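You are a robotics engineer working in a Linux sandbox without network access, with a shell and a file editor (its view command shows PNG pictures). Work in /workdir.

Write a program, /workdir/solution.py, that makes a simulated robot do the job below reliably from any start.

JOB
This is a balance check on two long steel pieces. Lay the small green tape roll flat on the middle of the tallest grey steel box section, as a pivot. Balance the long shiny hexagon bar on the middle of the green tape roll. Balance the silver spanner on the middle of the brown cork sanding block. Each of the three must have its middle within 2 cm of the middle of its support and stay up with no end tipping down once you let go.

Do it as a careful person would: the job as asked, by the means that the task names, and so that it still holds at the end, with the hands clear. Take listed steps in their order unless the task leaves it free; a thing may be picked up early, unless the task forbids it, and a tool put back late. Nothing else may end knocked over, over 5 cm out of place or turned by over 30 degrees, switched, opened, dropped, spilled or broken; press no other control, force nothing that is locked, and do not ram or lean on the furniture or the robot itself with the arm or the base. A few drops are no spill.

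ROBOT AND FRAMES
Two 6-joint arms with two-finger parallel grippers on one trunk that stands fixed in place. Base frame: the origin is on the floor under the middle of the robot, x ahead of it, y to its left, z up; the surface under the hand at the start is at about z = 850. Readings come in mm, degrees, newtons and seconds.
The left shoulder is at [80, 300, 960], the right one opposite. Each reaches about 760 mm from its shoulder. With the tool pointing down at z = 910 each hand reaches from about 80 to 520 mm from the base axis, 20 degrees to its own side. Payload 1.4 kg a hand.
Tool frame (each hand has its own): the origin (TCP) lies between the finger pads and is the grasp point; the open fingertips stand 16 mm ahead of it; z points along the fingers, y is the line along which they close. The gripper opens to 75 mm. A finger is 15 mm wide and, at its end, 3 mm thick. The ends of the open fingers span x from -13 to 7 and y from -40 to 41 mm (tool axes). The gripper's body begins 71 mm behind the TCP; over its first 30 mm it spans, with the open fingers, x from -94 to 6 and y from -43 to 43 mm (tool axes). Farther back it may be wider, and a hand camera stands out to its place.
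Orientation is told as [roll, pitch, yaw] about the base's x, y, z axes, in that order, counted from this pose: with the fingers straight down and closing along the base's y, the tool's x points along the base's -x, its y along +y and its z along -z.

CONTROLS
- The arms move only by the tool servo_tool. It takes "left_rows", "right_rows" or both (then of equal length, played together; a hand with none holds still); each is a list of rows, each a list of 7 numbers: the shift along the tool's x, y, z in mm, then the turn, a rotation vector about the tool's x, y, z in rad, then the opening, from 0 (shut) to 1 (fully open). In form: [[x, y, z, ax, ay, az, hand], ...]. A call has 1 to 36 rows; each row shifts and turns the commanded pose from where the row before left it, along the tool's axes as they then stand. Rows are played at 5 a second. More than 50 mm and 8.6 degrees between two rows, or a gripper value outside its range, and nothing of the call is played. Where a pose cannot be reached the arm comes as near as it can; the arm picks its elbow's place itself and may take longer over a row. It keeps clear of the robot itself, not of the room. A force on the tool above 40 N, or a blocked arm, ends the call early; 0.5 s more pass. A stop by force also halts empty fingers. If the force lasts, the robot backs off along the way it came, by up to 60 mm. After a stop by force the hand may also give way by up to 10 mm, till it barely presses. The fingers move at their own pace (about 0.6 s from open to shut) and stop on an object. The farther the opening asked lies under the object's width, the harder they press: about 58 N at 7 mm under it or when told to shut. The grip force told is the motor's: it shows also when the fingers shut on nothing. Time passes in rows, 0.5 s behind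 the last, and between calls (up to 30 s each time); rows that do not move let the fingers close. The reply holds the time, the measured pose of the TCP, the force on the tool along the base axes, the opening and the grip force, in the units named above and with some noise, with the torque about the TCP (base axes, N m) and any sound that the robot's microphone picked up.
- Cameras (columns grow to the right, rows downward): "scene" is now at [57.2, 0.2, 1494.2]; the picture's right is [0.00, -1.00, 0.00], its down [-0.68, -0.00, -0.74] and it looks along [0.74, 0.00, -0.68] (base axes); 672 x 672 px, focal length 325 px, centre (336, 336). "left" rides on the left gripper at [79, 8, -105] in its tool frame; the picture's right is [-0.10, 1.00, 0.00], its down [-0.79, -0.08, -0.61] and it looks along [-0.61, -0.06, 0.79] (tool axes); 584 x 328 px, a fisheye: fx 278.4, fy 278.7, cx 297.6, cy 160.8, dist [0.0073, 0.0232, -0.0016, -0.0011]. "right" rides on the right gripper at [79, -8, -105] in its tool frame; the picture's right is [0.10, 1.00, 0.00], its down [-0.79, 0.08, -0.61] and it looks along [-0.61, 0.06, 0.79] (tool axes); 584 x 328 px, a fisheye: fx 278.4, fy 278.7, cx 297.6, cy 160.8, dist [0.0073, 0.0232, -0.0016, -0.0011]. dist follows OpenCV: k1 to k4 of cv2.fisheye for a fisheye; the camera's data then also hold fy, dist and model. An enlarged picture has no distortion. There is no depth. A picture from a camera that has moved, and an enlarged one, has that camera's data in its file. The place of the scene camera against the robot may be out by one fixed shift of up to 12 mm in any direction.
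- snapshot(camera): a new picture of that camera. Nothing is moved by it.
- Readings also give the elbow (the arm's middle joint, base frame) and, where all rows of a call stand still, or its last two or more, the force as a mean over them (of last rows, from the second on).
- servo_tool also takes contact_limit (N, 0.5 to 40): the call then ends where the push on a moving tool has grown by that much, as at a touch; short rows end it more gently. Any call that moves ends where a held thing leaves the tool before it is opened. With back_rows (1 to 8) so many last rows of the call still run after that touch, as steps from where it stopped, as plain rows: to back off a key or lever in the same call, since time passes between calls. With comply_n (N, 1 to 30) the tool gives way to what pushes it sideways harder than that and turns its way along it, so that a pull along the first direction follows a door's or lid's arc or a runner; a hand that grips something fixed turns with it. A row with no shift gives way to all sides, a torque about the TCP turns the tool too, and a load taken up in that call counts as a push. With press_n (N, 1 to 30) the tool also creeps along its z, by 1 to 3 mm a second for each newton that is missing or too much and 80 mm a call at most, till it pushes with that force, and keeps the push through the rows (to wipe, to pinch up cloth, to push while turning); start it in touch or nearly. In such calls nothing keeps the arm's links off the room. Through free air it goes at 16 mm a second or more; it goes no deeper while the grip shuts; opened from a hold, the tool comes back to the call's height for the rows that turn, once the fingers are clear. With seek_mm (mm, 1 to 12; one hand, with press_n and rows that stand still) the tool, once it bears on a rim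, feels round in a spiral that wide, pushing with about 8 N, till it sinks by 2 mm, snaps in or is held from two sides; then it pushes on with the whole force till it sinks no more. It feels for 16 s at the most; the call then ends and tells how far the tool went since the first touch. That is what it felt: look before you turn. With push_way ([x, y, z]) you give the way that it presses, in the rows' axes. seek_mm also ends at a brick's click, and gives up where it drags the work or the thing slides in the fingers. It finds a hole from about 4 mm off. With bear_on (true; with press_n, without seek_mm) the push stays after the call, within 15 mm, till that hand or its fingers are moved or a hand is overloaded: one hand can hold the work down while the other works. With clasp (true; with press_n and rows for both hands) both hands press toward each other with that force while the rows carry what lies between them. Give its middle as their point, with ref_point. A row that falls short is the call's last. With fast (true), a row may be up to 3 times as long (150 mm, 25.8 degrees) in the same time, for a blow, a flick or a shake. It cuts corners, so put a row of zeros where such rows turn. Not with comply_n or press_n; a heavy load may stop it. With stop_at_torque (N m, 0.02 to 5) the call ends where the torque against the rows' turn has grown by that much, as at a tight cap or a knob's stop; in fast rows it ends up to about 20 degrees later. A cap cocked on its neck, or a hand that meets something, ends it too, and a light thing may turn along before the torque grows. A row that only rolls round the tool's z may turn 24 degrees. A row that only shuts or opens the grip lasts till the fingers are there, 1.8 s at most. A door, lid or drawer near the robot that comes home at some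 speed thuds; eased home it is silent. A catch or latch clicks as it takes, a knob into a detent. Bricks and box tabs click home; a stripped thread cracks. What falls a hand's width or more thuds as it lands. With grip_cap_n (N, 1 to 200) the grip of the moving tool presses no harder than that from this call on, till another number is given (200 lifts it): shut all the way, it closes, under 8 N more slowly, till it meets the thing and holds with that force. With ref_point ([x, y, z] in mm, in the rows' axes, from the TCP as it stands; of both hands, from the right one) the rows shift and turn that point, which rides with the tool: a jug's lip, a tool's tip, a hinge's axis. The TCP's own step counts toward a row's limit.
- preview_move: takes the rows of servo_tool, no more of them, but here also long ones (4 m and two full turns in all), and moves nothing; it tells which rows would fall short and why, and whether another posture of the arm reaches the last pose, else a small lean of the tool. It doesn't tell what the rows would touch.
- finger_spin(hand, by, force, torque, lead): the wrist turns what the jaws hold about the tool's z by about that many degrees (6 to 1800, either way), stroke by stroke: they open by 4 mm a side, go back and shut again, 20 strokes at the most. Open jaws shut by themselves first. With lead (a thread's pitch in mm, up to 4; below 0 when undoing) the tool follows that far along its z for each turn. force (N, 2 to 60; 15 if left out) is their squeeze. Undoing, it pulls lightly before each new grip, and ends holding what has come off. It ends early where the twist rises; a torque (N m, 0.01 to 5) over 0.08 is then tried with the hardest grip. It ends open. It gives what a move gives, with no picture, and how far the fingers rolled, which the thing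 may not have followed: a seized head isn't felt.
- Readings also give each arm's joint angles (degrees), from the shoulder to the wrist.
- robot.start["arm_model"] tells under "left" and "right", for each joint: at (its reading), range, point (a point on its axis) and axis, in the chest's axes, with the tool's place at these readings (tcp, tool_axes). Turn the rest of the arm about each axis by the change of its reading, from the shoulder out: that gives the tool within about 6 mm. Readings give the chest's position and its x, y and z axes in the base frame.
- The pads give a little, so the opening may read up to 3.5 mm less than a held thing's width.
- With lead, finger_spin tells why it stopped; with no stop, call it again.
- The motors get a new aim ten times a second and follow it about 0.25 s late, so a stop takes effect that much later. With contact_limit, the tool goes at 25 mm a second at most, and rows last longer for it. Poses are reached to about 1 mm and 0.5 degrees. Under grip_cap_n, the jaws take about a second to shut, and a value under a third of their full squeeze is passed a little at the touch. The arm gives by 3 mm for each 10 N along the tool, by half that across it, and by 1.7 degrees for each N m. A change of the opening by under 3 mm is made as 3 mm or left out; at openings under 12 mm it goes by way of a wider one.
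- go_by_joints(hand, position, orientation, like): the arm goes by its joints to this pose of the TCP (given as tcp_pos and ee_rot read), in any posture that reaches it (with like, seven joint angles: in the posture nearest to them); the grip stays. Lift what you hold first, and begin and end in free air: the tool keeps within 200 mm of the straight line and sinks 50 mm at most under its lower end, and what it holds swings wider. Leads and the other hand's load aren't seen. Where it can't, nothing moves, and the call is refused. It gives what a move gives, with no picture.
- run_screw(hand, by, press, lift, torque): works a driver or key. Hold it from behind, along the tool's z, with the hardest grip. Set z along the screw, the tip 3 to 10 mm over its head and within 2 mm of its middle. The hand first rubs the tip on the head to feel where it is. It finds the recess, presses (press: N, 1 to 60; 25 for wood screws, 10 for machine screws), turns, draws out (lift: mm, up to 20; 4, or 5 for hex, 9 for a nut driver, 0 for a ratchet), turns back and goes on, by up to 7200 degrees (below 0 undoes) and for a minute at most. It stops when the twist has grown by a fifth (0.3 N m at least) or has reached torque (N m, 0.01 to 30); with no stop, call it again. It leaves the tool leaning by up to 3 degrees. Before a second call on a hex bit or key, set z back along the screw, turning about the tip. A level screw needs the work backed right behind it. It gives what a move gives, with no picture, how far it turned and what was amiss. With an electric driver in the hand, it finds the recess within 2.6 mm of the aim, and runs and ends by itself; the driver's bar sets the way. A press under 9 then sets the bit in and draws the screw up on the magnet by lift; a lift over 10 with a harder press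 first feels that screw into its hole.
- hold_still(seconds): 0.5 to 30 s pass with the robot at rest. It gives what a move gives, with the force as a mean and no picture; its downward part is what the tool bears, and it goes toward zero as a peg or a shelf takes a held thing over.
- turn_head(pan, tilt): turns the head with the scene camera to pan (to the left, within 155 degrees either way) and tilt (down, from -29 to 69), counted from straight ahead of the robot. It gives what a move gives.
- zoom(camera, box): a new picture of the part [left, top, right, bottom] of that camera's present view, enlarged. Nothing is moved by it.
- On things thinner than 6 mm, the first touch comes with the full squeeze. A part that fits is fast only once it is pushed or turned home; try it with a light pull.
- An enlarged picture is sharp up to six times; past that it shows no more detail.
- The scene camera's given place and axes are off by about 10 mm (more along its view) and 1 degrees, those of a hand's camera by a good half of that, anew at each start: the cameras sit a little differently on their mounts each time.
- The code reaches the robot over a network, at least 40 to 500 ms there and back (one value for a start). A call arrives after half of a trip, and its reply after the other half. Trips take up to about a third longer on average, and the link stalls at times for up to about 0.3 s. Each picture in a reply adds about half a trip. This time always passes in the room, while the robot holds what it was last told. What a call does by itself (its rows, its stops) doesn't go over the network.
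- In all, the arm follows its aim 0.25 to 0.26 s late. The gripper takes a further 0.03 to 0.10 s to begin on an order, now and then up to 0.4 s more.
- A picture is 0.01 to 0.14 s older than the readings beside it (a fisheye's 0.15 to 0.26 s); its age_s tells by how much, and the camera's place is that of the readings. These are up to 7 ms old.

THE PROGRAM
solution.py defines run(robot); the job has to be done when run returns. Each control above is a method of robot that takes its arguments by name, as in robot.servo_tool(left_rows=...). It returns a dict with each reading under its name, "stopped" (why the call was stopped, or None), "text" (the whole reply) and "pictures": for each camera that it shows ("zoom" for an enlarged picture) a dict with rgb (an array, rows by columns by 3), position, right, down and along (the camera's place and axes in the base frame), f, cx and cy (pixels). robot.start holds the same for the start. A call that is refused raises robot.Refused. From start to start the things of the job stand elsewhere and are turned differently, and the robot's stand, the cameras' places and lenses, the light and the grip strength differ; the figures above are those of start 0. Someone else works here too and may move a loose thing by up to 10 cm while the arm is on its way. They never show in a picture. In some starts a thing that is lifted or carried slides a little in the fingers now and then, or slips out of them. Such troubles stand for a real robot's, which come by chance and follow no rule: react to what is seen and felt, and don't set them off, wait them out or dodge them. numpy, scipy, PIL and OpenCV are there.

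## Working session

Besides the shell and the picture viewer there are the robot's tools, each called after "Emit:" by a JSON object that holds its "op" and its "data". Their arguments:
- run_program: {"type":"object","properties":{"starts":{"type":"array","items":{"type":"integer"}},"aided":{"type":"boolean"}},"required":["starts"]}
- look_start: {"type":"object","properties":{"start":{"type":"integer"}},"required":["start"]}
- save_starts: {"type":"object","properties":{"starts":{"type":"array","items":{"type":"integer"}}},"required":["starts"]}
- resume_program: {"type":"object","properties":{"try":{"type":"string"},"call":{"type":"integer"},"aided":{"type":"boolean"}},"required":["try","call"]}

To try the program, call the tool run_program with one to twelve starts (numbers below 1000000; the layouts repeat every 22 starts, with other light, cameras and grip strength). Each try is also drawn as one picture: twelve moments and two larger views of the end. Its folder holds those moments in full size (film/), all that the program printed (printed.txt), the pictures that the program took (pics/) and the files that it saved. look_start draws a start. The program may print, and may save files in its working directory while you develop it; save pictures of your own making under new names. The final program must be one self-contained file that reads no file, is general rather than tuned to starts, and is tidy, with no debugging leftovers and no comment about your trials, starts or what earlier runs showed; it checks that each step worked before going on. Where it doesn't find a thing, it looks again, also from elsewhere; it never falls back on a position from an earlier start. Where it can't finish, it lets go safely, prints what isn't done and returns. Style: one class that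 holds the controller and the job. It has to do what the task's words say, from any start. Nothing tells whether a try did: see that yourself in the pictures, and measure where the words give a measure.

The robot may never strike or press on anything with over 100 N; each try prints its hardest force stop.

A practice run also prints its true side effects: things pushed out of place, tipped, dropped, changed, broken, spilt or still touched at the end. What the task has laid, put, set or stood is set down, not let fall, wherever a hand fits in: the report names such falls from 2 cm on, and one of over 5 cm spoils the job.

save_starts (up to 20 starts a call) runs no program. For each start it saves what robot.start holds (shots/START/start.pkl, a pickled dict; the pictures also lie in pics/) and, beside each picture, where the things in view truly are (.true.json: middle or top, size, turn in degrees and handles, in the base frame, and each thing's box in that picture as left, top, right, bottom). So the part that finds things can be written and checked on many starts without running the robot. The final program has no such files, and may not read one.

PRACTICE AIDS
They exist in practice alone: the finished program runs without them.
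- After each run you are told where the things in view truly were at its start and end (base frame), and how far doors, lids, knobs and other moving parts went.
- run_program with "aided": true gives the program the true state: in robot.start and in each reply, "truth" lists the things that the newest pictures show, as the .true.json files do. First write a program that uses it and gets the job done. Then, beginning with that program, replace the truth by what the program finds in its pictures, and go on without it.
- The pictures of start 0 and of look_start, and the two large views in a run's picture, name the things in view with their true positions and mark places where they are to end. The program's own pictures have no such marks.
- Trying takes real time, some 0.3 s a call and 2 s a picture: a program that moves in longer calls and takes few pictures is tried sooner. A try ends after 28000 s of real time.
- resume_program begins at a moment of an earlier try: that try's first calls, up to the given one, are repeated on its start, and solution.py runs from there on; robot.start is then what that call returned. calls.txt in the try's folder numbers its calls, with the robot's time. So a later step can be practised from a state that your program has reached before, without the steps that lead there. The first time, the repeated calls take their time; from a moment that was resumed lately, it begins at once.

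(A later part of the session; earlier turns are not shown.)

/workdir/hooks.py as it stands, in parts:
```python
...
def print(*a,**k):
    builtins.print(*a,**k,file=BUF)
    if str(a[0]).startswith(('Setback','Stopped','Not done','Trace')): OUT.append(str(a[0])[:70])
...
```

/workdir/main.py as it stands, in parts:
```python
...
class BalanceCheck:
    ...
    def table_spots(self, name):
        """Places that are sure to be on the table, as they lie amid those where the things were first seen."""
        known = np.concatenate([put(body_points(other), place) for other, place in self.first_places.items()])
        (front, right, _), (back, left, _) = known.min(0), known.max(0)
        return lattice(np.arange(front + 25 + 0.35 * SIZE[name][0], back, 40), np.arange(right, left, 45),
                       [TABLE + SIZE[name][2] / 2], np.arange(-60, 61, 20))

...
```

```bash
cd /workdir && awk 'length>120{print FILENAME": "FNR": "length}' main.py; python -m pyflakes main.py 2>&1 | head; python - <<'E'
import ast,re,collections
src=open('/workdir/main.py').read(); t=ast.parse(src)
names=[n.name for n in ast.walk(t) if isinstance(n,ast.FunctionDef)]+[x.id for n in t.body if isinstance(n,ast.Assign) for tg in n.targets for x in ast.walk(tg) if isinstance(x,ast.Name)]
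print([n for n in names if len(re.findall(r'\b'+n+r'\b',src))<2])
E
diff old/main_020.py main.py | grep '^[<>]' | wc -l; sed -n 1,75p main.py; sed -n '/def turning_cost/,/pictures and calibration/p' main.py; sed -n '/------ the job/,$p' main.py
```

```text
python3.13: No module named pyflakes
['__init__']
192
"""Balance check: tape roll on the tall box section, hexagon bar on the tape, spanner on the cork block.

Lengths are in mm and angles in degrees. A tool pose is (x, y, z, azimuth, tilt): the fingers close
along a level line and lean forward by the tilt. A thing's place is (x, y, z, yaw) of its middle.
"""
from collections import Counter
from itertools import product
from types import SimpleNamespace as Record

import cv2
import numpy as np
from scipy.spatial import cKDTree
from scipy.spatial.transform import Rotation

TAPE, BOX, BAR, SPANNER, CORK = "tape roll", "tall box section", "hexagon bar", "spanner", "cork block"
SUPPORT = {TAPE: BOX, BAR: TAPE, SPANNER: CORK}
SIZE = {BOX: (150, 50, 80), CORK: (110, 62, 30), TAPE: (62, 62, 19), BAR: (240, 15, 15), SPANNER: (174, 30, 9)}
# gap: opening on the way in and out; width: opening that shows a hold; tips: fingertips above the
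# thing's underside; shifts: how far short of its middle it may be taken.
GRIP = {
    TAPE: Record(gap=75, width=(54, 66), force=25, tips=3, shifts=(0,)),
    BAR: Record(gap=40, width=(10, 19), force=200, tips=1.5, shifts=(0, 12, 24, 48)),
    SPANNER: Record(gap=40, width=(7, 24), force=200, tips=0, shifts=(0, 12, 24, 42)),
}
SKEWS = (0, 10, -10, 20, -20, 30, -30)
# The spanner is turned over by its ring, which swivels in a loose grip and is led along an arch:
# so far ahead of the middle, so high, with so much more tilt. The change of tilt at the top swings it over.
RING, LOOSE = 75, 2
ARCH = ((-RING, 0, 0), (-85, 100, 21), (-45, 140, 39), (0, 175, 46), (0, 175, -2), (45, 140, -1), (85, 100, 4),
        (RING, 0, 0))
# Distance of a middle from its seat: beyond the first it is set anew, beyond the second the step is not done.
CENTRED, ACCEPTED = 13, 18
TRIES = 9

TABLE = 850.0
SIDE = {"left": 1, "right": -1}
JOINTS = (0, 1, 3, 4, 5, 6)
FULL_GAP = 75.0
PAD, CAMERA = np.array([0.0, 0.0, 10.0]), np.array([79.0, 0.0, -105.0])
TOOL_DOWN = np.diag([-1.0, 1.0, -1.0])
UP = np.array([0.0, 0.0, 1.0, 0.0, 0.0])
BLOCKED = 100
# Stations on the way to a working pose: so far behind it and so far above it.
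FAR_LOOK, NEAR_LOOK, HOVER = (100, 70), (20, 35), (0, 20)
# As its load comes to rest, the tool creeps forward by about this much for each degree of its tilt.
CREEP = 0.13
# Bearing and distance from the arm's base, height, azimuth and tilt (left arm; mirrored for the right).
PARKED = (70, 260, 1000, 70, 15)
CALIBRATION_POSES = ((5, 400, 1000, -45, 18), (0, 330, 1000, 0, 25), (-20, 380, 1000, -25, 35),
                     (-30, 450, 990, 30, 25), (-40, 480, 1000, -40, 25), (-25, 420, 1000, -90, 22),
                     (-25, 360, 985, -10, 6), (0, 430, 1000, 35, 25))
SEARCH_POSES = ((20, 270, 1030, 10, 18), (-15, 290, 1030, -15, 18), (-45, 340, 1030, -35, 20),
                (-35, 400, 1012, 25, 28), (10, 370, 1012, -52, 25))

# Unknown errors: a mount (shift, turn) for each head pan; a mount, joint zeros and a base for each arm.
HEAD_PANS, HEAD_TILT = (-30, 30, 0), 50
SLOT = {0: 0, -30: 6, 30: 12, "left": 18, "right": 36}
DEGREE = np.pi / 180
ERROR_SPREAD = np.array(
    [10, 10, 15, DEGREE, DEGREE, DEGREE] + 2 * ([5] * 3 + [0.5 * DEGREE] * 3)
    + 2 * ([5, 5, 10] + [0.7 * DEGREE] * 3 + [1.5 * DEGREE] * 5 + [4 * DEGREE] + [5] * 3 + [0.4 * DEGREE] * 3))
MAP_CORNER, MAP_SHAPE = np.array([220.0, -760.0]), (800, 1560)

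# Agreement of edges needed to find a thing anywhere, and to confirm it where it is expected.
FOUND, CONFIRMED = 0.5, 0.4
YAWS = {TAPE: [0], BOX: range(-90, 90, 4), CORK: range(-90, 90, 5), BAR: range(-90, 90, 2),
        SPANNER: range(-180, 180, 3)}
# Least brightness and greenness of the upper face, next to the table's.
LEAST_TINT = {TAPE: (-0.6, 0.25), BOX: (-0.2, -0.05), CORK: (0.3, 0.05), BAR: (-0.1, 0.01), SPANNER: (-0.1, 0.01)}


# ---------------------------------------------------------------- geometry

def tool_axes(pose):
    """Rotation matrices of tool poses."""
    def turning_cost(self, grip, places, obstacles):
        """Cost of turning the spanner over at each of these places, with a grip on its ring."""
        arch = self.strain(grip.hand, arch_poses(places, grip.tilt), hand_spheres(grip.gap), obstacles, 25).max(0)
        return arch + self.station_cost(grip, places, grip.tilt, obstacles, False)

    def plan(self, name, seated, spots):
        """A grip and its azimuth, and one of the spots if the thing is not to go straight to its seat."""
        around, beside = self.obstacles(name), self.obstacles(name, SUPPORT[name])
        options = []
        for grip, cost in self.grips(name):
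            seat_cost = self.best_station(grip, self.seats(name), beside)[0] if seated else 0
            take_cost, grip, azimuth = self.best_take(grip, around)
            options.append(Record(grip=grip, azimuth=azimuth, first=cost + take_cost, second=cost + seat_cost,
                                  direct=cost + take_cost + seat_cost))
        best = min(options, key=lambda option: option.direct)
        if seated and best.direct < 40:
            return best.grip, best.azimuth, None
        options, around = [option for option in options if option.grip.tilt % 2], self.obstacles()
        costs = np.array([self.station_cost(option.grip, spots, option.grip.tilt, around, True) for option in options])
        first = costs + [[option.first] for option in options]
        total = first.min(0) + (costs + [[option.second] for option in options]).min(0)
        if seated and best.direct < min(total.min() + 30, BLOCKED):
            return best.grip, best.azimuth, None
        if total.min() > BLOCKED:
            raise RuntimeError(f"no way was found to move the {name}")
        best = options[first[:, total.argmin()].argmin()]
        return best.grip, best.azimuth, spots[total.argmin()]

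    # ------------------------------------------------------------ pictures and calibration
    # ------------------------------------------------------------ the job

    def miss(self, name):
        """How far a thing's middle is from its seat on its support."""
        if name in self.unseen or SUPPORT[name] in self.unseen:
            return np.inf
        return np.linalg.norm((self.places[name] - self.seats(name)[0])[:3])

    def next_move(self):
        """The thing to move next and whether it goes to its seat; None if nothing more can be done."""
        for name, support in SUPPORT.items():
            covered = name == TAPE and self.miss(BAR) < SIZE[TAPE][0] / 2
            limit = ACCEPTED if covered or self.tries[name] > 2 else CENTRED
            ready = support not in SUPPORT or self.miss(support) < ACCEPTED
            if ready and limit < self.miss(name) < np.inf and self.tries[name] < TRIES:
                return (BAR, False) if covered else (name, True)
        return None, False

    def transfer(self, name, seated, spots):
        """Bring a thing to its seat, or to one of these spots of the table, from which it goes on later."""
        grip, azimuth, spot = self.plan(name, seated, spots)
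        self.take(grip, azimuth)
        self.lift(grip.hand)
        if spot is None:
            self.seat()
        else:
            self.set_aside(spot)

    def turn_over(self, spots):
        """Turn the spanner end over end where it lies, or else bring it to a spot with room for that."""
        x, y, z, yaw = self.places[SPANNER]
        place, way = np.array([[x, y, z, (yaw + 90) % 180 - 90]]), 1 if heading(yaw)[0] > 0 else -1
        grips = [make_grip(SPANNER, hand, tilt, way * RING) for hand, tilt in product(SIDE, range(24, 43, 6))]
        costs = [self.turning_cost(grip, place, self.obstacles(SPANNER))[0] for grip in grips]
        if min(costs) > 25 or z > TABLE + 20:
            costs = np.min([self.turning_cost(grip, spots, self.obstacles()) for grip in grips], 0)
            return self.transfer(SPANNER, False, spots[costs < max(costs.min(), 10) + 5])
        grip = grips[np.argmin(costs)]
        self.take(grip, place[0, 3])
        self.set_gap(grip.hand, 0, grip_cap_n=LOOSE)
        _, *arch, last = arch_poses(self.load.origin, grip.tilt)[::way]
        for pose in (*arch, last + 20 * UP):
            self.settle(grip.hand, pose, 11, step=10)
        self.lower(grip.hand, last, 0)
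        self.release(np.array([x, y, z, yaw + 180]))

    def prepare(self):
        """Calibrate, find the things, and keep as clutter only what is none of them."""
        for higher in (0, 15, 30):
            if self.calibrate(higher):
                break
        else:
            raise RuntimeError("the cameras could not be matched with the table")
        self.survey()
        self.first_places = dict(self.places)
        for name, place in self.places.items():
            self.clutter = self.clutter[cKDTree(put(body_points(name), place)).query(self.clutter)[0] > 25]

    def work(self):
        """Move things until a look at the table shows nothing more to do."""
        self.prepare()
        for turn_number in range(3 * TRIES):
            try:
                if self.load:
                    self.set_aside(self.load.origin)
                if turn_number:
                    self.survey()
                name, seated = self.next_move()
                if name is None:
                    return
                self.unseen.append(name)
                self.tries[name] += 1
                if name == SPANNER and self.tries[name] < TRIES - 2 and self.upside_down():
                    self.turn_over(self.table_spots(name))
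                else:
                    self.transfer(name, seated, self.table_spots(name))
            except (RuntimeError, self.robot.Refused) as setback:
                print(f"Setback: {setback}.")

    def let_go(self):
        """Put down whatever is still held, right where it is, and clear the hands."""
        if self.load:
            pose = self.pose(self.load.hand)
            self.lower(self.load.hand, pose * (1 - UP) + TABLE * UP, 0)
            self.release(self.held_at())
        for hand in SIDE:
            self.park(hand)

    def run(self):
        for part in (self.work, self.let_go):
            try:
                part()
            except (RuntimeError, self.robot.Refused) as trouble:
                print(f"Stopped: {trouble}.")
        for name, support in SUPPORT.items():
            if self.miss(name) < ACCEPTED:
                print(f"The {name} lies on the {support}, {self.miss(name):.0f} mm from its middle.")
            else:
                print(f"Not done: the {name} was not seen to lie on the middle of the {support}.")


def run(robot):
    BalanceCheck(robot).run()
```

```bash
cd /workdir && python - <<'E'
s=open('main.py').read()
def rep(a,b):
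    global s
    assert s.count(a)==1,(a,s.count(a)); s=s.replace(a,b)
rep("SIZE[name][0], back, 40), np.arange(right, left, 45),","SIZE[name][0], back + 50, 40), np.arange(right, left, 45),")
open('main.py','w').write(s)
E
awk 'length>120{print FILENAME": "FNR": "length}' main.py; cp main.py old/main_027.py; cp main.py solution.py; python -c "import solution"
```

```text
(no output)
```

Emit:
{"op": "run_program", "data": {"starts": [440,441,442,443,444,445,446,447,448,449,450]}}

```text
start 440: the program ran to its end; ended at 397 s after 231 calls; force stops 0; side effects: none; picture: runs/027_start440/film.png
truly, at the start (base frame, mm): insulating tape middle [452.0, -259.0, 859.0], turned 129.0 degrees; tall box section middle [599.0, -287.0, 890.0], turned -47.0 degrees; spanner middle [609.0, 107.0, 854.0], turned 4.0 degrees; sanding block middle [559.0, 407.0, 865.0], turned -115.0 degrees; hexagon bar middle [572.0, 36.0, 858.0], turned 0.0 degrees; square tube middle [700.0, -460.0, 870.0], turned -90.0 degrees; yellow arm clamp pad middle [749.0, -300.0, 912.0], slid to 0.0 (shut -20.0, open 48.0); yellow arm clamp screw middle [743.0, -300.0, 1097.0], turned to 0.0 degrees (shut -1800.0, open 4320.0); black tube clamp pad middle [746.0, 100.0, 951.0], slid to 0.0 (shut -10.0, open 48.0); black tube clamp head middle [744.0, 100.0, 995.0], turned to 0.0 degrees (shut -170.0, open 170.0); scale stop middle [800.0, 400.0, 862.0], turned -90.0 degrees; yellow arm clamp arm middle [824.0, -300.0, 969.0], slid to -0.0 (shut -88.0, open 64.0); marker pen middle [740.0, 560.0, 859.0], turned -20.0 degrees
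truly, at the end (base frame, mm): insulating tape middle [603.0, -287.0, 939.0], turned 109.0 degrees; tall box section middle [599.0, -287.0, 890.0], turned -47.0 degrees; spanner middle [560.0, 409.0, 882.0], turned 11.0 degrees; sanding block middle [559.0, 407.0, 865.0], turned -115.0 degrees; hexagon bar middle [602.0, -282.0, 956.0], turned -24.0 degrees
truly, parts that move: yellow arm clamp pad slides from -20 (shut) to 48 (open) mm: 0 at the start, 0 to 0 on the way, 0 at the end; yellow arm clamp screw turns from -1800 (shut) to 4320 (open) degrees: 0 at the start, 0 to 0 on the way, 0 at the end; black tube clamp pad slides from -10 (shut) to 48 (open) mm: 0 at the start, 0 to 0 on the way, 0 at the end; black tube clamp head turns from -170 (shut) to 170 (open) degrees: 0 at the start, 0 to 0 on the way, 0 at the end; yellow arm clamp arm slides from -88 (shut) to 64 (open) mm: -0 at the start, -0 to -0 on the way, -0 at the end; black tube clamp screw turns from -900 (shut) to 4320 (open) degrees: 0 at the start, 0 to 0 on the way, 0 at the end; black tube clamp arm slides from -106 (shut) to 64 (open) mm: 0 at the start, 0 to 0 on the way, 0 at the end; locking bolt head turns from 0 (shut) to 360 (open) degrees: 0 at the start, 0 to 0 on the way, 0 at the end
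Setback: the tape roll is no longer where it was.
The tape roll lies on the tall box section, 4 mm from its middle.
The hexagon bar lies on the tape roll, 7 mm from its middle.
The spanner lies on the cork block, 2 mm from its middle.

start 441: the program ran to its end; ended at 372 s after 276 calls; force stops 0; side effects: none; picture: runs/027_start441/film.png
truly, at the start (base frame, mm): insulating tape middle [395.0, -173.0, 859.0], turned -174.0 degrees; tall box section middle [521.0, -269.0, 890.0], turned -11.0 degrees; spanner middle [542.0, 83.0, 854.0], turned 0.0 degrees; sanding block middle [510.0, 207.0, 865.0], turned 63.0 degrees; hexagon bar middle [587.0, -89.0, 858.0], turned 0.0 degrees; black tube clamp pad middle [746.0, 250.0, 951.0], slid to 0.0 (shut -10.0, open 48.0); black tube clamp head middle [744.0, 250.0, 995.0], turned to 0.0 degrees (shut -170.0, open 170.0); square tube middle [700.0, -310.0, 870.0], turned -90.0 degrees; black tube clamp screw middle [739.0, 250.0, 1127.0], turned to 0.0 degrees (shut -900.0, open 4320.0)
truly, at the end (base frame, mm): insulating tape middle [565.0, -270.0, 939.0], turned 139.0 degrees; tall box section middle [565.0, -271.0, 890.0], turned -25.0 degrees; spanner middle [508.0, 206.0, 882.0], turned -9.0 degrees; sanding block middle [510.0, 207.0, 865.0], turned 63.0 degrees; hexagon bar middle [565.0, -268.0, 956.0], turned 5.0 degrees
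truly, parts that move: black tube clamp pad slides from -10 (shut) to 48 (open) mm: 0 at the start, 0 to 0 on the way, 0 at the end; black tube clamp head turns from -170 (shut) to 170 (open) degrees: 0 at the start, 0 to 0 on the way, 0 at the end; black tube clamp screw turns from -900 (shut) to 4320 (open) degrees: 0 at the start, 0 to 0 on the way, 0 at the end; black tube clamp arm slides from -106 (shut) to 64 (open) mm: 0 at the start, 0 to 0 on the way, 0 at the end; yellow arm clamp pad slides from -20 (shut) to 48 (open) mm: 0 at the start, 0 to 0 on the way, 0 at the end; yellow arm clamp screw turns from -1800 (shut) to 4320 (open) degrees: 0 at the start, 0 to 0 on the way, 0 at the end; yellow arm clamp arm slides from -88 (shut) to 64 (open) mm: -0 at the start, -0 to -0 on the way, -0 at the end; locking bolt head turns from 0 (shut) to 360 (open) degrees: 0 at the start, 0 to 0 on the way, 0 at the end
Setback: the tape roll is no longer where it was.
Setback: the spanner left the fingers.
The tape roll lies on the tall box section, 0 mm from its middle.
The hexagon bar lies on the tape roll, 2 mm from its middle.
The spanner lies on the cork block, 4 mm from its middle.

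start 442: the program ran to its end; ended at 334 s after 223 calls; force stops 0; side effects: none; picture: runs/027_start442/film.png
truly, at the start (base frame, mm): insulating tape middle [383.0, -233.0, 859.0], turned -114.0 degrees; tall box section middle [528.0, -264.0, 890.0], turned 135.0 degrees; spanner middle [393.0, 258.0, 854.0], turned 0.0 degrees; sanding block middle [548.0, 227.0, 865.0], turned 92.0 degrees; hexagon bar middle [593.0, -54.0, 858.0], turned 0.0 degrees; black tube clamp pad middle [696.0, 150.0, 951.0], slid to 0.0 (shut -10.0, open 48.0); black tube clamp head middle [694.0, 150.0, 995.0], turned to 0.0 degrees (shut -170.0, open 170.0); square tube middle [650.0, -410.0, 870.0], turned -90.0 degrees; scale stop middle [750.0, 450.0, 862.0], turned -90.0 degrees; yellow arm clamp pad middle [699.0, -250.0, 912.0], slid to 0.0 (shut -20.0, open 48.0); black tube clamp screw middle [689.0, 150.0, 1127.0], turned to 0.0 degrees (shut -900.0, open 4320.0); marker pen middle [690.0, 610.0, 859.0], turned -20.0 degrees; yellow arm clamp screw middle [693.0, -250.0, 1097.0], turned to 0.0 degrees (shut -1800.0, open 4320.0)
truly, at the end (base frame, mm): insulating tape middle [526.0, -262.0, 939.0], turned -140.0 degrees; tall box section middle [528.0, -264.0, 890.0], turned 135.0 degrees; spanner middle [549.0, 225.0, 882.0], turned -10.0 degrees; sanding block middle [549.0, 230.0, 865.0], turned 91.0 degrees; hexagon bar middle [525.0, -261.0, 956.0], turned 4.0 degrees
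truly, parts that move: black tube clamp pad slides from -10 (shut) to 48 (open) mm: 0 at the start, 0 to 0 on the way, 0 at the end; black tube clamp head turns from -170 (shut) to 170 (open) degrees: 0 at the start, 0 to 0 on the way, 0 at the end; yellow arm clamp pad slides from -20 (shut) to 48 (open) mm: 0 at the start, 0 to 0 on the way, 0 at the end; black tube clamp screw turns from -900 (shut) to 4320 (open) degrees: 0 at the start, 0 to 0 on the way, 0 at the end; yellow arm clamp screw turns from -1800 (shut) to 4320 (open) degrees: 0 at the start, 0 to 0 on the way, 0 at the end; black tube clamp arm slides from -106 (shut) to 64 (open) mm: 0 at the start, 0 to 0 on the way, 0 at the end; yellow arm clamp arm slides from -88 (shut) to 64 (open) mm: -0 at the start, -0 to -0 on the way, -0 at the end; locking bolt head turns from 0 (shut) to 360 (open) degrees: 0 at the start, 0 to 0 on the way, 0 at the end
The tape roll lies on the tall box section, 2 mm from its middle.
The hexagon bar lies on the tape roll, 3 mm from its middle.
The spanner lies on the cork block, 5 mm from its middle.

start 443: the program ran to its end; ended at 351 s after 249 calls; force stops 0; side effects: none; picture: runs/027_start443/film.png
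truly, at the start (base frame, mm): insulating tape middle [447.0, -294.0, 859.0], turned 134.0 degrees; tall box section middle [598.0, -425.0, 890.0], turned 132.0 degrees; spanner middle [469.0, -71.0, 854.0], turned 0.0 degrees; sanding block middle [426.0, 137.0, 865.0], turned 10.0 degrees; hexagon bar middle [676.0, -156.0, 858.0], turned 0.0 degrees; square tube middle [700.0, -310.0, 870.0], turned -90.0 degrees; black tube clamp pad middle [746.0, 250.0, 951.0], slid to 0.0 (shut -10.0, open 48.0); black tube clamp head middle [744.0, 250.0, 995.0], turned to 0.0 degrees (shut -170.0, open 170.0); yellow arm clamp pad middle [749.0, -150.0, 912.0], slid to 0.0 (shut -20.0, open 48.0); black tube clamp screw middle [739.0, 250.0, 1127.0], turned to 0.0 degrees (shut -900.0, open 4320.0); locking bolt head middle [800.0, -450.0, 882.0], turned to 0.0 degrees (shut 0.0, open 360.0); yellow arm clamp screw middle [743.0, -150.0, 1097.0], turned to 0.0 degrees (shut -1800.0, open 4320.0)
truly, at the end (base frame, mm): insulating tape middle [595.0, -424.0, 939.0], turned 119.0 degrees; tall box section middle [598.0, -425.0, 890.0], turned 132.0 degrees; spanner middle [427.0, 141.0, 882.0], turned 51.0 degrees; sanding block middle [426.0, 137.0, 865.0], turned 10.0 degrees; hexagon bar middle [605.0, -428.0, 956.0], turned -15.0 degrees
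truly, parts that move: black tube clamp pad slides from -10 (shut) to 48 (open) mm: 0 at the start, 0 to 0 on the way, 0 at the end; black tube clamp head turns from -170 (shut) to 170 (open) degrees: 0 at the start, 0 to 0 on the way, 0 at the end; yellow arm clamp pad slides from -20 (shut) to 48 (open) mm: 0 at the start, 0 to 0 on the way, 0 at the end; black tube clamp screw turns from -900 (shut) to 4320 (open) degrees: 0 at the start, 0 to 0 on the way, 0 at the end; locking bolt head turns from 0 (shut) to 360 (open) degrees: 0 at the start, 0 to 0 on the way, 0 at the end; yellow arm clamp screw turns from -1800 (shut) to 4320 (open) degrees: 0 at the start, 0 to 0 on the way, 0 at the end; black tube clamp arm slides from -106 (shut) to 64 (open) mm: 0 at the start, 0 to 0 on the way, 0 at the end; yellow arm clamp arm slides from -88 (shut) to 64 (open) mm: -0 at the start, -0 to -0 on the way, -0 at the end
Setback: the hexagon bar is no longer where it was.
Setback: the spanner is no longer where it was.
The tape roll lies on the tall box section, 2 mm from its middle.
The hexagon bar lies on the tape roll, 10 mm from its middle.
The spanner lies on the cork block, 3 mm from its middle.

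start 444: the program ran to its end; ended at 314 s after 214 calls; force stops 0; side effects: none; picture: runs/027_start444/film.png
truly, at the start (base frame, mm): insulating tape middle [489.0, -185.0, 859.0], turned -24.0 degrees; tall box section middle [535.0, -395.0, 890.0], turned -94.0 degrees; spanner middle [567.0, 77.0, 854.0], turned 0.0 degrees; sanding block middle [551.0, 318.0, 865.0], turned 5.0 degrees; hexagon bar middle [518.0, -98.0, 858.0], turned 0.0 degrees; square tube middle [650.0, -360.0, 870.0], turned -90.0 degrees; yellow arm clamp pad middle [699.0, -200.0, 912.0], slid to 0.0 (shut -20.0, open 48.0); black tube clamp pad middle [696.0, 200.0, 951.0], slid to 0.0 (shut -10.0, open 48.0); black tube clamp head middle [694.0, 200.0, 995.0], turned to 0.0 degrees (shut -170.0, open 170.0); yellow arm clamp screw middle [693.0, -200.0, 1097.0], turned to 0.0 degrees (shut -1800.0, open 4320.0); black tube clamp screw middle [689.0, 200.0, 1127.0], turned to 0.0 degrees (shut -900.0, open 4320.0); yellow arm clamp arm middle [774.0, -200.0, 969.0], slid to -0.0 (shut -88.0, open 64.0); locking bolt head middle [750.0, -500.0, 882.0], turned to 0.0 degrees (shut 0.0, open 360.0); scale stop middle [750.0, 500.0, 862.0], turned -90.0 degrees; angle stop middle [763.0, -500.0, 937.0], turned 0.0 degrees
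truly, at the end (base frame, mm): insulating tape middle [532.0, -396.0, 939.0], turned -50.0 degrees; tall box section middle [535.0, -395.0, 890.0], turned -94.0 degrees; spanner middle [552.0, 319.0, 882.0], turned 1.0 degrees; sanding block middle [551.0, 318.0, 865.0], turned 5.0 degrees; hexagon bar middle [532.0, -393.0, 956.0], turned -10.0 degrees
truly, parts that move: yellow arm clamp pad slides from -20 (shut) to 48 (open) mm: 0 at the start, 0 to 0 on the way, 0 at the end; black tube clamp pad slides from -10 (shut) to 48 (open) mm: 0 at the start, 0 to 0 on the way, 0 at the end; black tube clamp head turns from -170 (shut) to 170 (open) degrees: 0 at the start, 0 to 0 on the way, 0 at the end; yellow arm clamp screw turns from -1800 (shut) to 4320 (open) degrees: 0 at the start, 0 to 0 on the way, 0 at the end; black tube clamp screw turns from -900 (shut) to 4320 (open) degrees: 0 at the start, 0 to 0 on the way, 0 at the end; yellow arm clamp arm slides from -88 (shut) to 64 (open) mm: -0 at the start, -0 to -0 on the way, -0 at the end; locking bolt head turns from 0 (shut) to 360 (open) degrees: 0 at the start, 0 to 0 on the way, 0 at the end; black tube clamp arm slides from -106 (shut) to 64 (open) mm: 0 at the start, 0 to 0 on the way, 0 at the end
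The tape roll lies on the tall box section, 1 mm from its middle.
The hexagon bar lies on the tape roll, 2 mm from its middle.
The spanner lies on the cork block, 2 mm from its middle.

start 445: the program ran to its end; ended at 349 s after 239 calls; force stops 0; side effects: none; picture: runs/027_start445/film.png
truly, at the start (base frame, mm): insulating tape middle [370.0, 5.0, 859.0], turned -143.0 degrees; tall box section middle [475.0, -151.0, 890.0], turned 50.0 degrees; spanner middle [415.0, 346.0, 854.0], turned 0.0 degrees; sanding block middle [541.0, 482.0, 865.0], turned 74.0 degrees; hexagon bar middle [356.0, 147.0, 858.0], turned 0.0 degrees; square tube middle [600.0, -310.0, 870.0], turned -90.0 degrees; black tube clamp pad middle [646.0, 250.0, 951.0], slid to 0.0 (shut -10.0, open 48.0); black tube clamp head middle [644.0, 250.0, 995.0], turned to 0.0 degrees (shut -170.0, open 170.0); yellow arm clamp pad middle [649.0, -150.0, 912.0], slid to 0.0 (shut -20.0, open 48.0); locking bolt head middle [700.0, -450.0, 882.0], turned to 0.0 degrees (shut 0.0, open 360.0); black tube clamp screw middle [639.0, 250.0, 1127.0], turned to 0.0 degrees (shut -900.0, open 4320.0); yellow arm clamp screw middle [643.0, -150.0, 1097.0], turned to 0.0 degrees (shut -1800.0, open 4320.0); yellow arm clamp arm middle [724.0, -150.0, 969.0], slid to -0.0 (shut -88.0, open 64.0); angle stop middle [713.0, -450.0, 937.0], turned 0.0 degrees; wide box section middle [700.0, 50.0, 870.0], turned -90.0 degrees; scale stop middle [700.0, 550.0, 862.0], turned -90.0 degrees
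truly, at the end (base frame, mm): insulating tape middle [476.0, -150.0, 939.0], turned -112.0 degrees; tall box section middle [475.0, -151.0, 890.0], turned 50.0 degrees; spanner middle [537.0, 484.0, 882.0], turned 22.0 degrees; sanding block middle [541.0, 482.0, 865.0], turned 75.0 degrees; hexagon bar middle [473.0, -147.0, 956.0], turned 20.0 degrees
truly, parts that move: black tube clamp pad slides from -10 (shut) to 48 (open) mm: 0 at the start, 0 to 0 on the way, 0 at the end; black tube clamp head turns from -170 (shut) to 170 (open) degrees: 0 at the start, 0 to 0 on the way, 0 at the end; yellow arm clamp pad slides from -20 (shut) to 48 (open) mm: 0 at the start, 0 to 0 on the way, 0 at the end; locking bolt head turns from 0 (shut) to 360 (open) degrees: 0 at the start, 0 to 0 on the way, -0 at the end; black tube clamp screw turns from -900 (shut) to 4320 (open) degrees: 0 at the start, 0 to 0 on the way, 0 at the end; yellow arm clamp screw turns from -1800 (shut) to 4320 (open) degrees: 0 at the start, 0 to 0 on the way, 0 at the end; yellow arm clamp arm slides from -88 (shut) to 64 (open) mm: -0 at the start, -0 to -0 on the way, -0 at the end; black tube clamp arm slides from -106 (shut) to 64 (open) mm: 0 at the start, 0 to 0 on the way, 0 at the end
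Setback: the tape roll is no longer where it was.
The tape roll lies on the tall box section, 4 mm from its middle.
The hexagon bar lies on the tape roll, 6 mm from its middle.
The spanner lies on the cork block, 5 mm from its middle.

start 446: the program ran to its end; ended at 372 s after 228 calls; force stops 0; side effects: none; picture: runs/027_start446/film.png
truly, at the start (base frame, mm): insulating tape middle [456.0, -254.0, 859.0], turned 175.0 degrees; tall box section middle [564.0, -136.0, 890.0], turned 161.0 degrees; spanner middle [495.0, 23.0, 854.0], turned 0.0 degrees; sanding block middle [419.0, 166.0, 865.0], turned 17.0 degrees; hexagon bar middle [469.0, 73.0, 858.0], turned 0.0 degrees; square tube middle [650.0, -310.0, 870.0], turned -90.0 degrees; black tube clamp pad middle [696.0, 250.0, 951.0], slid to 0.0 (shut -10.0, open 48.0); black tube clamp head middle [694.0, 250.0, 995.0], turned to 0.0 degrees (shut -170.0, open 170.0); yellow arm clamp pad middle [699.0, -150.0, 912.0], slid to 0.0 (shut -20.0, open 48.0); black tube clamp screw middle [689.0, 250.0, 1127.0], turned to 0.0 degrees (shut -900.0, open 4320.0); locking bolt head middle [750.0, -450.0, 882.0], turned to 0.0 degrees (shut 0.0, open 360.0); yellow arm clamp screw middle [693.0, -150.0, 1097.0], turned to 0.0 degrees (shut -1800.0, open 4320.0); yellow arm clamp arm middle [774.0, -150.0, 969.0], slid to -0.0 (shut -88.0, open 64.0); angle stop middle [763.0, -450.0, 937.0], turned 0.0 degrees; scale stop middle [750.0, 550.0, 862.0], turned -90.0 degrees; wide box section middle [750.0, 50.0, 870.0], turned -90.0 degrees
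truly, at the end (base frame, mm): insulating tape middle [563.0, -137.0, 939.0], turned -170.0 degrees; tall box section middle [564.0, -136.0, 890.0], turned 161.0 degrees; spanner middle [419.0, 166.0, 882.0], turned -20.0 degrees; sanding block middle [419.0, 166.0, 865.0], turned 17.0 degrees; hexagon bar middle [561.0, -133.0, 956.0], turned 19.0 degrees
truly, parts that move: black tube clamp pad slides from -10 (shut) to 48 (open) mm: 0 at the start, 0 to 0 on the way, 0 at the end; black tube clamp head turns from -170 (shut) to 170 (open) degrees: 0 at the start, 0 to 0 on the way, 0 at the end; yellow arm clamp pad slides from -20 (shut) to 48 (open) mm: 0 at the start, 0 to 0 on the way, 0 at the end; black tube clamp screw turns from -900 (shut) to 4320 (open) degrees: 0 at the start, 0 to 0 on the way, 0 at the end; locking bolt head turns from 0 (shut) to 360 (open) degrees: 0 at the start, 0 to 0 on the way, 0 at the end; yellow arm clamp screw turns from -1800 (shut) to 4320 (open) degrees: 0 at the start, 0 to 0 on the way, 0 at the end; yellow arm clamp arm slides from -88 (shut) to 64 (open) mm: -0 at the start, -0 to -0 on the way, -0 at the end; black tube clamp arm slides from -106 (shut) to 64 (open) mm: 0 at the start, 0 to 0 on the way, 0 at the end
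The tape roll lies on the tall box section, 1 mm from its middle.
The hexagon bar lies on the tape roll, 5 mm from its middle.
The spanner lies on the cork block, 3 mm from its middle.

start 447: the program ran to its end; ended at 388 s after 272 calls; force stops 0; side effects: none; picture: runs/027_start447/film.png
truly, at the start (base frame, mm): insulating tape middle [536.0, -192.0, 859.0], turned -156.0 degrees; tall box section middle [569.0, -340.0, 890.0], turned 162.0 degrees; spanner middle [515.0, 126.0, 854.0], turned 0.0 degrees; sanding block middle [604.0, 303.0, 865.0], turned -159.0 degrees; hexagon bar middle [556.0, -80.0, 858.0], turned 0.0 degrees; yellow arm clamp pad middle [799.0, -350.0, 912.0], slid to 0.0 (shut -20.0, open 48.0); square tube middle [750.0, -510.0, 870.0], turned -90.0 degrees; marker pen middle [790.0, 510.0, 859.0], turned -20.0 degrees; yellow arm clamp screw middle [793.0, -350.0, 1097.0], turned to 0.0 degrees (shut -1800.0, open 4320.0)
truly, at the end (base frame, mm): insulating tape middle [567.0, -339.0, 939.0], turned -169.0 degrees; tall box section middle [569.0, -340.0, 890.0], turned 162.0 degrees; spanner middle [606.0, 304.0, 882.0], turned 1.0 degrees; sanding block middle [604.0, 303.0, 865.0], turned -159.0 degrees; hexagon bar middle [565.0, -339.0, 956.0], turned -5.0 degrees
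truly, parts that move: yellow arm clamp pad slides from -20 (shut) to 48 (open) mm: 0 at the start, 0 to 0 on the way, 0 at the end; yellow arm clamp screw turns from -1800 (shut) to 4320 (open) degrees: 0 at the start, 0 to 0 on the way, 0 at the end; black tube clamp head turns from -170 (shut) to 170 (open) degrees: 0 at the start, 0 to 0 on the way, 0 at the end; black tube clamp pad slides from -10 (shut) to 48 (open) mm: 0 at the start, 0 to 0 on the way, 0 at the end; black tube clamp screw turns from -900 (shut) to 4320 (open) degrees: 0 at the start, 0 to 0 on the way, 0 at the end; yellow arm clamp arm slides from -88 (shut) to 64 (open) mm: -0 at the start, -0 to -0 on the way, -0 at the end; locking bolt head turns from 0 (shut) to 360 (open) degrees: 0 at the start, 0 to 0 on the way, 0 at the end; black tube clamp arm slides from -106 (shut) to 64 (open) mm: 0 at the start, 0 to 0 on the way, 0 at the end
Setback: the hexagon bar left the fingers.
Setback: the hexagon bar left the fingers.
The tape roll lies on the tall box section, 3 mm from its middle.
The hexagon bar lies on the tape roll, 2 mm from its middle.
The spanner lies on the cork block, 3 mm from its middle.

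start 448: the program ran to its end; ended at 377 s after 237 calls; force stops 0; side effects: none; picture: runs/027_start448/film.png
truly, at the start (base frame, mm): insulating tape middle [488.0, -188.0, 859.0], turned 24.0 degrees; tall box section middle [540.0, -370.0, 890.0], turned 11.0 degrees; spanner middle [650.0, 135.0, 854.0], turned 0.0 degrees; sanding block middle [612.0, 331.0, 865.0], turned 52.0 degrees; hexagon bar middle [547.0, -21.0, 858.0], turned 0.0 degrees; black tube clamp pad middle [746.0, 300.0, 951.0], slid to 0.0 (shut -10.0, open 48.0); black tube clamp head middle [744.0, 300.0, 995.0], turned to 0.0 degrees (shut -170.0, open 170.0); square tube middle [700.0, -260.0, 870.0], turned -90.0 degrees; black tube clamp screw middle [739.0, 300.0, 1127.0], turned to 0.0 degrees (shut -900.0, open 4320.0); wide box section middle [800.0, 100.0, 870.0], turned -90.0 degrees
truly, at the end (base frame, mm): insulating tape middle [537.0, -370.0, 939.0], turned 5.0 degrees; tall box section middle [540.0, -369.0, 890.0], turned 11.0 degrees; spanner middle [611.0, 330.0, 882.0], turned 6.0 degrees; sanding block middle [611.0, 331.0, 865.0], turned 53.0 degrees; hexagon bar middle [534.0, -366.0, 956.0], turned -10.0 degrees
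truly, parts that move: black tube clamp pad slides from -10 (shut) to 48 (open) mm: 0 at the start, 0 to 0 on the way, 0 at the end; black tube clamp head turns from -170 (shut) to 170 (open) degrees: 0 at the start, 0 to 0 on the way, 0 at the end; black tube clamp screw turns from -900 (shut) to 4320 (open) degrees: 0 at the start, 0 to 0 on the way, 0 at the end; black tube clamp arm slides from -106 (shut) to 64 (open) mm: 0 at the start, 0 to 0 on the way, 0 at the end; yellow arm clamp screw turns from -1800 (shut) to 4320 (open) degrees: 0 at the start, 0 to 0 on the way, 0 at the end; yellow arm clamp pad slides from -20 (shut) to 48 (open) mm: 0 at the start, 0 to 0 on the way, 0 at the end; yellow arm clamp arm slides from -88 (shut) to 64 (open) mm: -0 at the start, -0 to -0 on the way, -0 at the end; locking bolt head turns from 0 (shut) to 360 (open) degrees: 0 at the start, 0 to 0 on the way, 0 at the end
Setback: the tape roll left the fingers.
The tape roll lies on the tall box section, 3 mm from its middle.
The hexagon bar lies on the tape roll, 6 mm from its middle.
The spanner lies on the cork block, 2 mm from its middle.

start 449: the program ran to its end; ended at 408 s after 242 calls; force stops 0; side effects: none; picture: runs/027_start449/film.png
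truly, at the start (base frame, mm): insulating tape middle [385.0, -217.0, 859.0], turned -172.0 degrees; tall box section middle [490.0, -141.0, 890.0], turned -116.0 degrees; spanner middle [505.0, 186.0, 854.0], turned 0.0 degrees; sanding block middle [551.0, 271.0, 865.0], turned -148.0 degrees; hexagon bar middle [511.0, 27.0, 858.0], turned 0.0 degrees; square tube middle [650.0, -310.0, 870.0], turned -90.0 degrees; black tube clamp pad middle [696.0, 250.0, 951.0], slid to 0.0 (shut -10.0, open 48.0); black tube clamp head middle [694.0, 250.0, 995.0], turned to 0.0 degrees (shut -170.0, open 170.0); yellow arm clamp pad middle [699.0, -150.0, 912.0], slid to 0.0 (shut -20.0, open 48.0); black tube clamp screw middle [689.0, 250.0, 1127.0], turned to 0.0 degrees (shut -900.0, open 4320.0); locking bolt head middle [750.0, -450.0, 882.0], turned to 0.0 degrees (shut 0.0, open 360.0); yellow arm clamp screw middle [693.0, -150.0, 1097.0], turned to 0.0 degrees (shut -1800.0, open 4320.0); yellow arm clamp arm middle [774.0, -150.0, 969.0], slid to -0.0 (shut -88.0, open 64.0); angle stop middle [763.0, -450.0, 937.0], turned 0.0 degrees; wide box section middle [750.0, 50.0, 870.0], turned -90.0 degrees; scale stop middle [750.0, 550.0, 862.0], turned -90.0 degrees
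truly, at the end (base frame, mm): insulating tape middle [511.0, -219.0, 939.0], turned -173.0 degrees; tall box section middle [512.0, -222.0, 890.0], turned -116.0 degrees; spanner middle [554.0, 271.0, 882.0], turned -4.0 degrees; sanding block middle [552.0, 271.0, 865.0], turned -148.0 degrees; hexagon bar middle [513.0, -218.0, 956.0], turned 10.0 degrees
truly, parts that move: black tube clamp pad slides from -10 (shut) to 48 (open) mm: 0 at the start, 0 to 0 on the way, 0 at the end; black tube clamp head turns from -170 (shut) to 170 (open) degrees: 0 at the start, 0 to 0 on the way, 0 at the end; yellow arm clamp pad slides from -20 (shut) to 48 (open) mm: 0 at the start, 0 to 0 on the way, 0 at the end; black tube clamp screw turns from -900 (shut) to 4320 (open) degrees: 0 at the start, 0 to 0 on the way, 0 at the end; locking bolt head turns from 0 (shut) to 360 (open) degrees: 0 at the start, 0 to 0 on the way, 0 at the end; yellow arm clamp screw turns from -1800 (shut) to 4320 (open) degrees: 0 at the start, 0 to 0 on the way, 0 at the end; yellow arm clamp arm slides from -88 (shut) to 64 (open) mm: -0 at the start, -0 to -0 on the way, -0 at the end; black tube clamp arm slides from -106 (shut) to 64 (open) mm: 0 at the start, 0 to 0 on the way, 0 at the end
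Setback: the hexagon bar left the fingers.
The tape roll lies on the tall box section, 3 mm from its middle.
The hexagon bar lies on the tape roll, 2 mm from its middle.
The spanner lies on the cork block, 2 mm from its middle.

start 450: the program ran to its end; ended at 324 s after 232 calls; force stops 0; side effects: none; picture: runs/027_start450/film.png
truly, at the start (base frame, mm): insulating tape middle [583.0, -153.0, 859.0], turned -8.0 degrees; tall box section middle [624.0, -345.0, 890.0], turned -83.0 degrees; spanner middle [631.0, 136.0, 854.0], turned 0.0 degrees; sanding block middle [469.0, 308.0, 865.0], turned 87.0 degrees; hexagon bar middle [532.0, -84.0, 858.0], turned 0.0 degrees; square tube middle [750.0, -410.0, 870.0], turned -90.0 degrees; yellow arm clamp pad middle [799.0, -250.0, 912.0], slid to 0.0 (shut -20.0, open 48.0); black tube clamp pad middle [796.0, 150.0, 951.0], slid to 0.0 (shut -10.0, open 48.0); black tube clamp head middle [794.0, 150.0, 995.0], turned to 0.0 degrees (shut -170.0, open 170.0)
truly, at the end (base frame, mm): insulating tape middle [620.0, -344.0, 939.0], turned -53.0 degrees; tall box section middle [624.0, -345.0, 890.0], turned -83.0 degrees; spanner middle [472.0, 315.0, 882.0], turned 1.0 degrees; sanding block middle [469.0, 317.0, 865.0], turned 88.0 degrees; hexagon bar middle [619.0, -347.0, 956.0], turned -5.0 degrees
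truly, parts that move: yellow arm clamp pad slides from -20 (shut) to 48 (open) mm: 0 at the start, 0 to 0 on the way, 0 at the end; black tube clamp pad slides from -10 (shut) to 48 (open) mm: 0 at the start, 0 to 0 on the way, 0 at the end; black tube clamp head turns from -170 (shut) to 170 (open) degrees: 0 at the start, 0 to 0 on the way, 0 at the end; black tube clamp screw turns from -900 (shut) to 4320 (open) degrees: 0 at the start, 0 to 0 on the way, 0 at the end; yellow arm clamp screw turns from -1800 (shut) to 4320 (open) degrees: 0 at the start, 0 to 0 on the way, 0 at the end; yellow arm clamp arm slides from -88 (shut) to 64 (open) mm: -0 at the start, -0 to -0 on the way, -0 at the end; locking bolt head turns from 0 (shut) to 360 (open) degrees: 0 at the start, 0 to 0 on the way, 0 at the end; black tube clamp arm slides from -106 (shut) to 64 (open) mm: 0 at the start, 0 to 0 on the way, 0 at the end
Setback: the spanner is no longer where it was.
The tape roll lies on the tall box section, 1 mm from its middle.
The hexagon bar lies on the tape roll, 4 mm from its middle.
The spanner lies on the cork block, 3 mm from its middle.
```

```bash
cd /workdir && cmp solution.py main.py && cmp solution.py old/main_027.py && echo same && wc solution.py && ls
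```

```text
same
 1181  7852 62644 solution.py
dev.py
dev_132.py
dev_aside.py
dev_b.py
dev_cal.py
dev_cal2.py
dev_cal3.py
dev_cal4.py
dev_cal5.py
dev_cal6.py
dev_cloud.py
dev_col.py
dev_edge.py
dev_false.py
dev_find.py
dev_fric.py
dev_g.py
dev_hand.py
dev_hand2.py
dev_jaw.py
dev_jaw2.py
dev_last.py
dev_list.py
dev_log.py
dev_mc.py
dev_mc2.py
dev_moves.py
dev_reach.py
dev_rel.py
dev_rest.py
dev_see.py
dev_share.py
dev_slid.py
dev_slips.py
dev_t.py
dev_tip.py
dev_tq.py
dev_tr.py
dev_turn.py
explore_base.py
f1.txt
f2.txt
hooks.py
hooks_aid.py
hooks_cal.py
jaw.pkl
job_part.py
kin.py
m0.txt
main.py
mc0.pkl
mc1.pkl
old
pics
runs
scen_a.py
scen_b.py
scen_data.py
scen_p.py
scen_s.py
scen_t.py
see.py
shots
solution.py
start0
view
```

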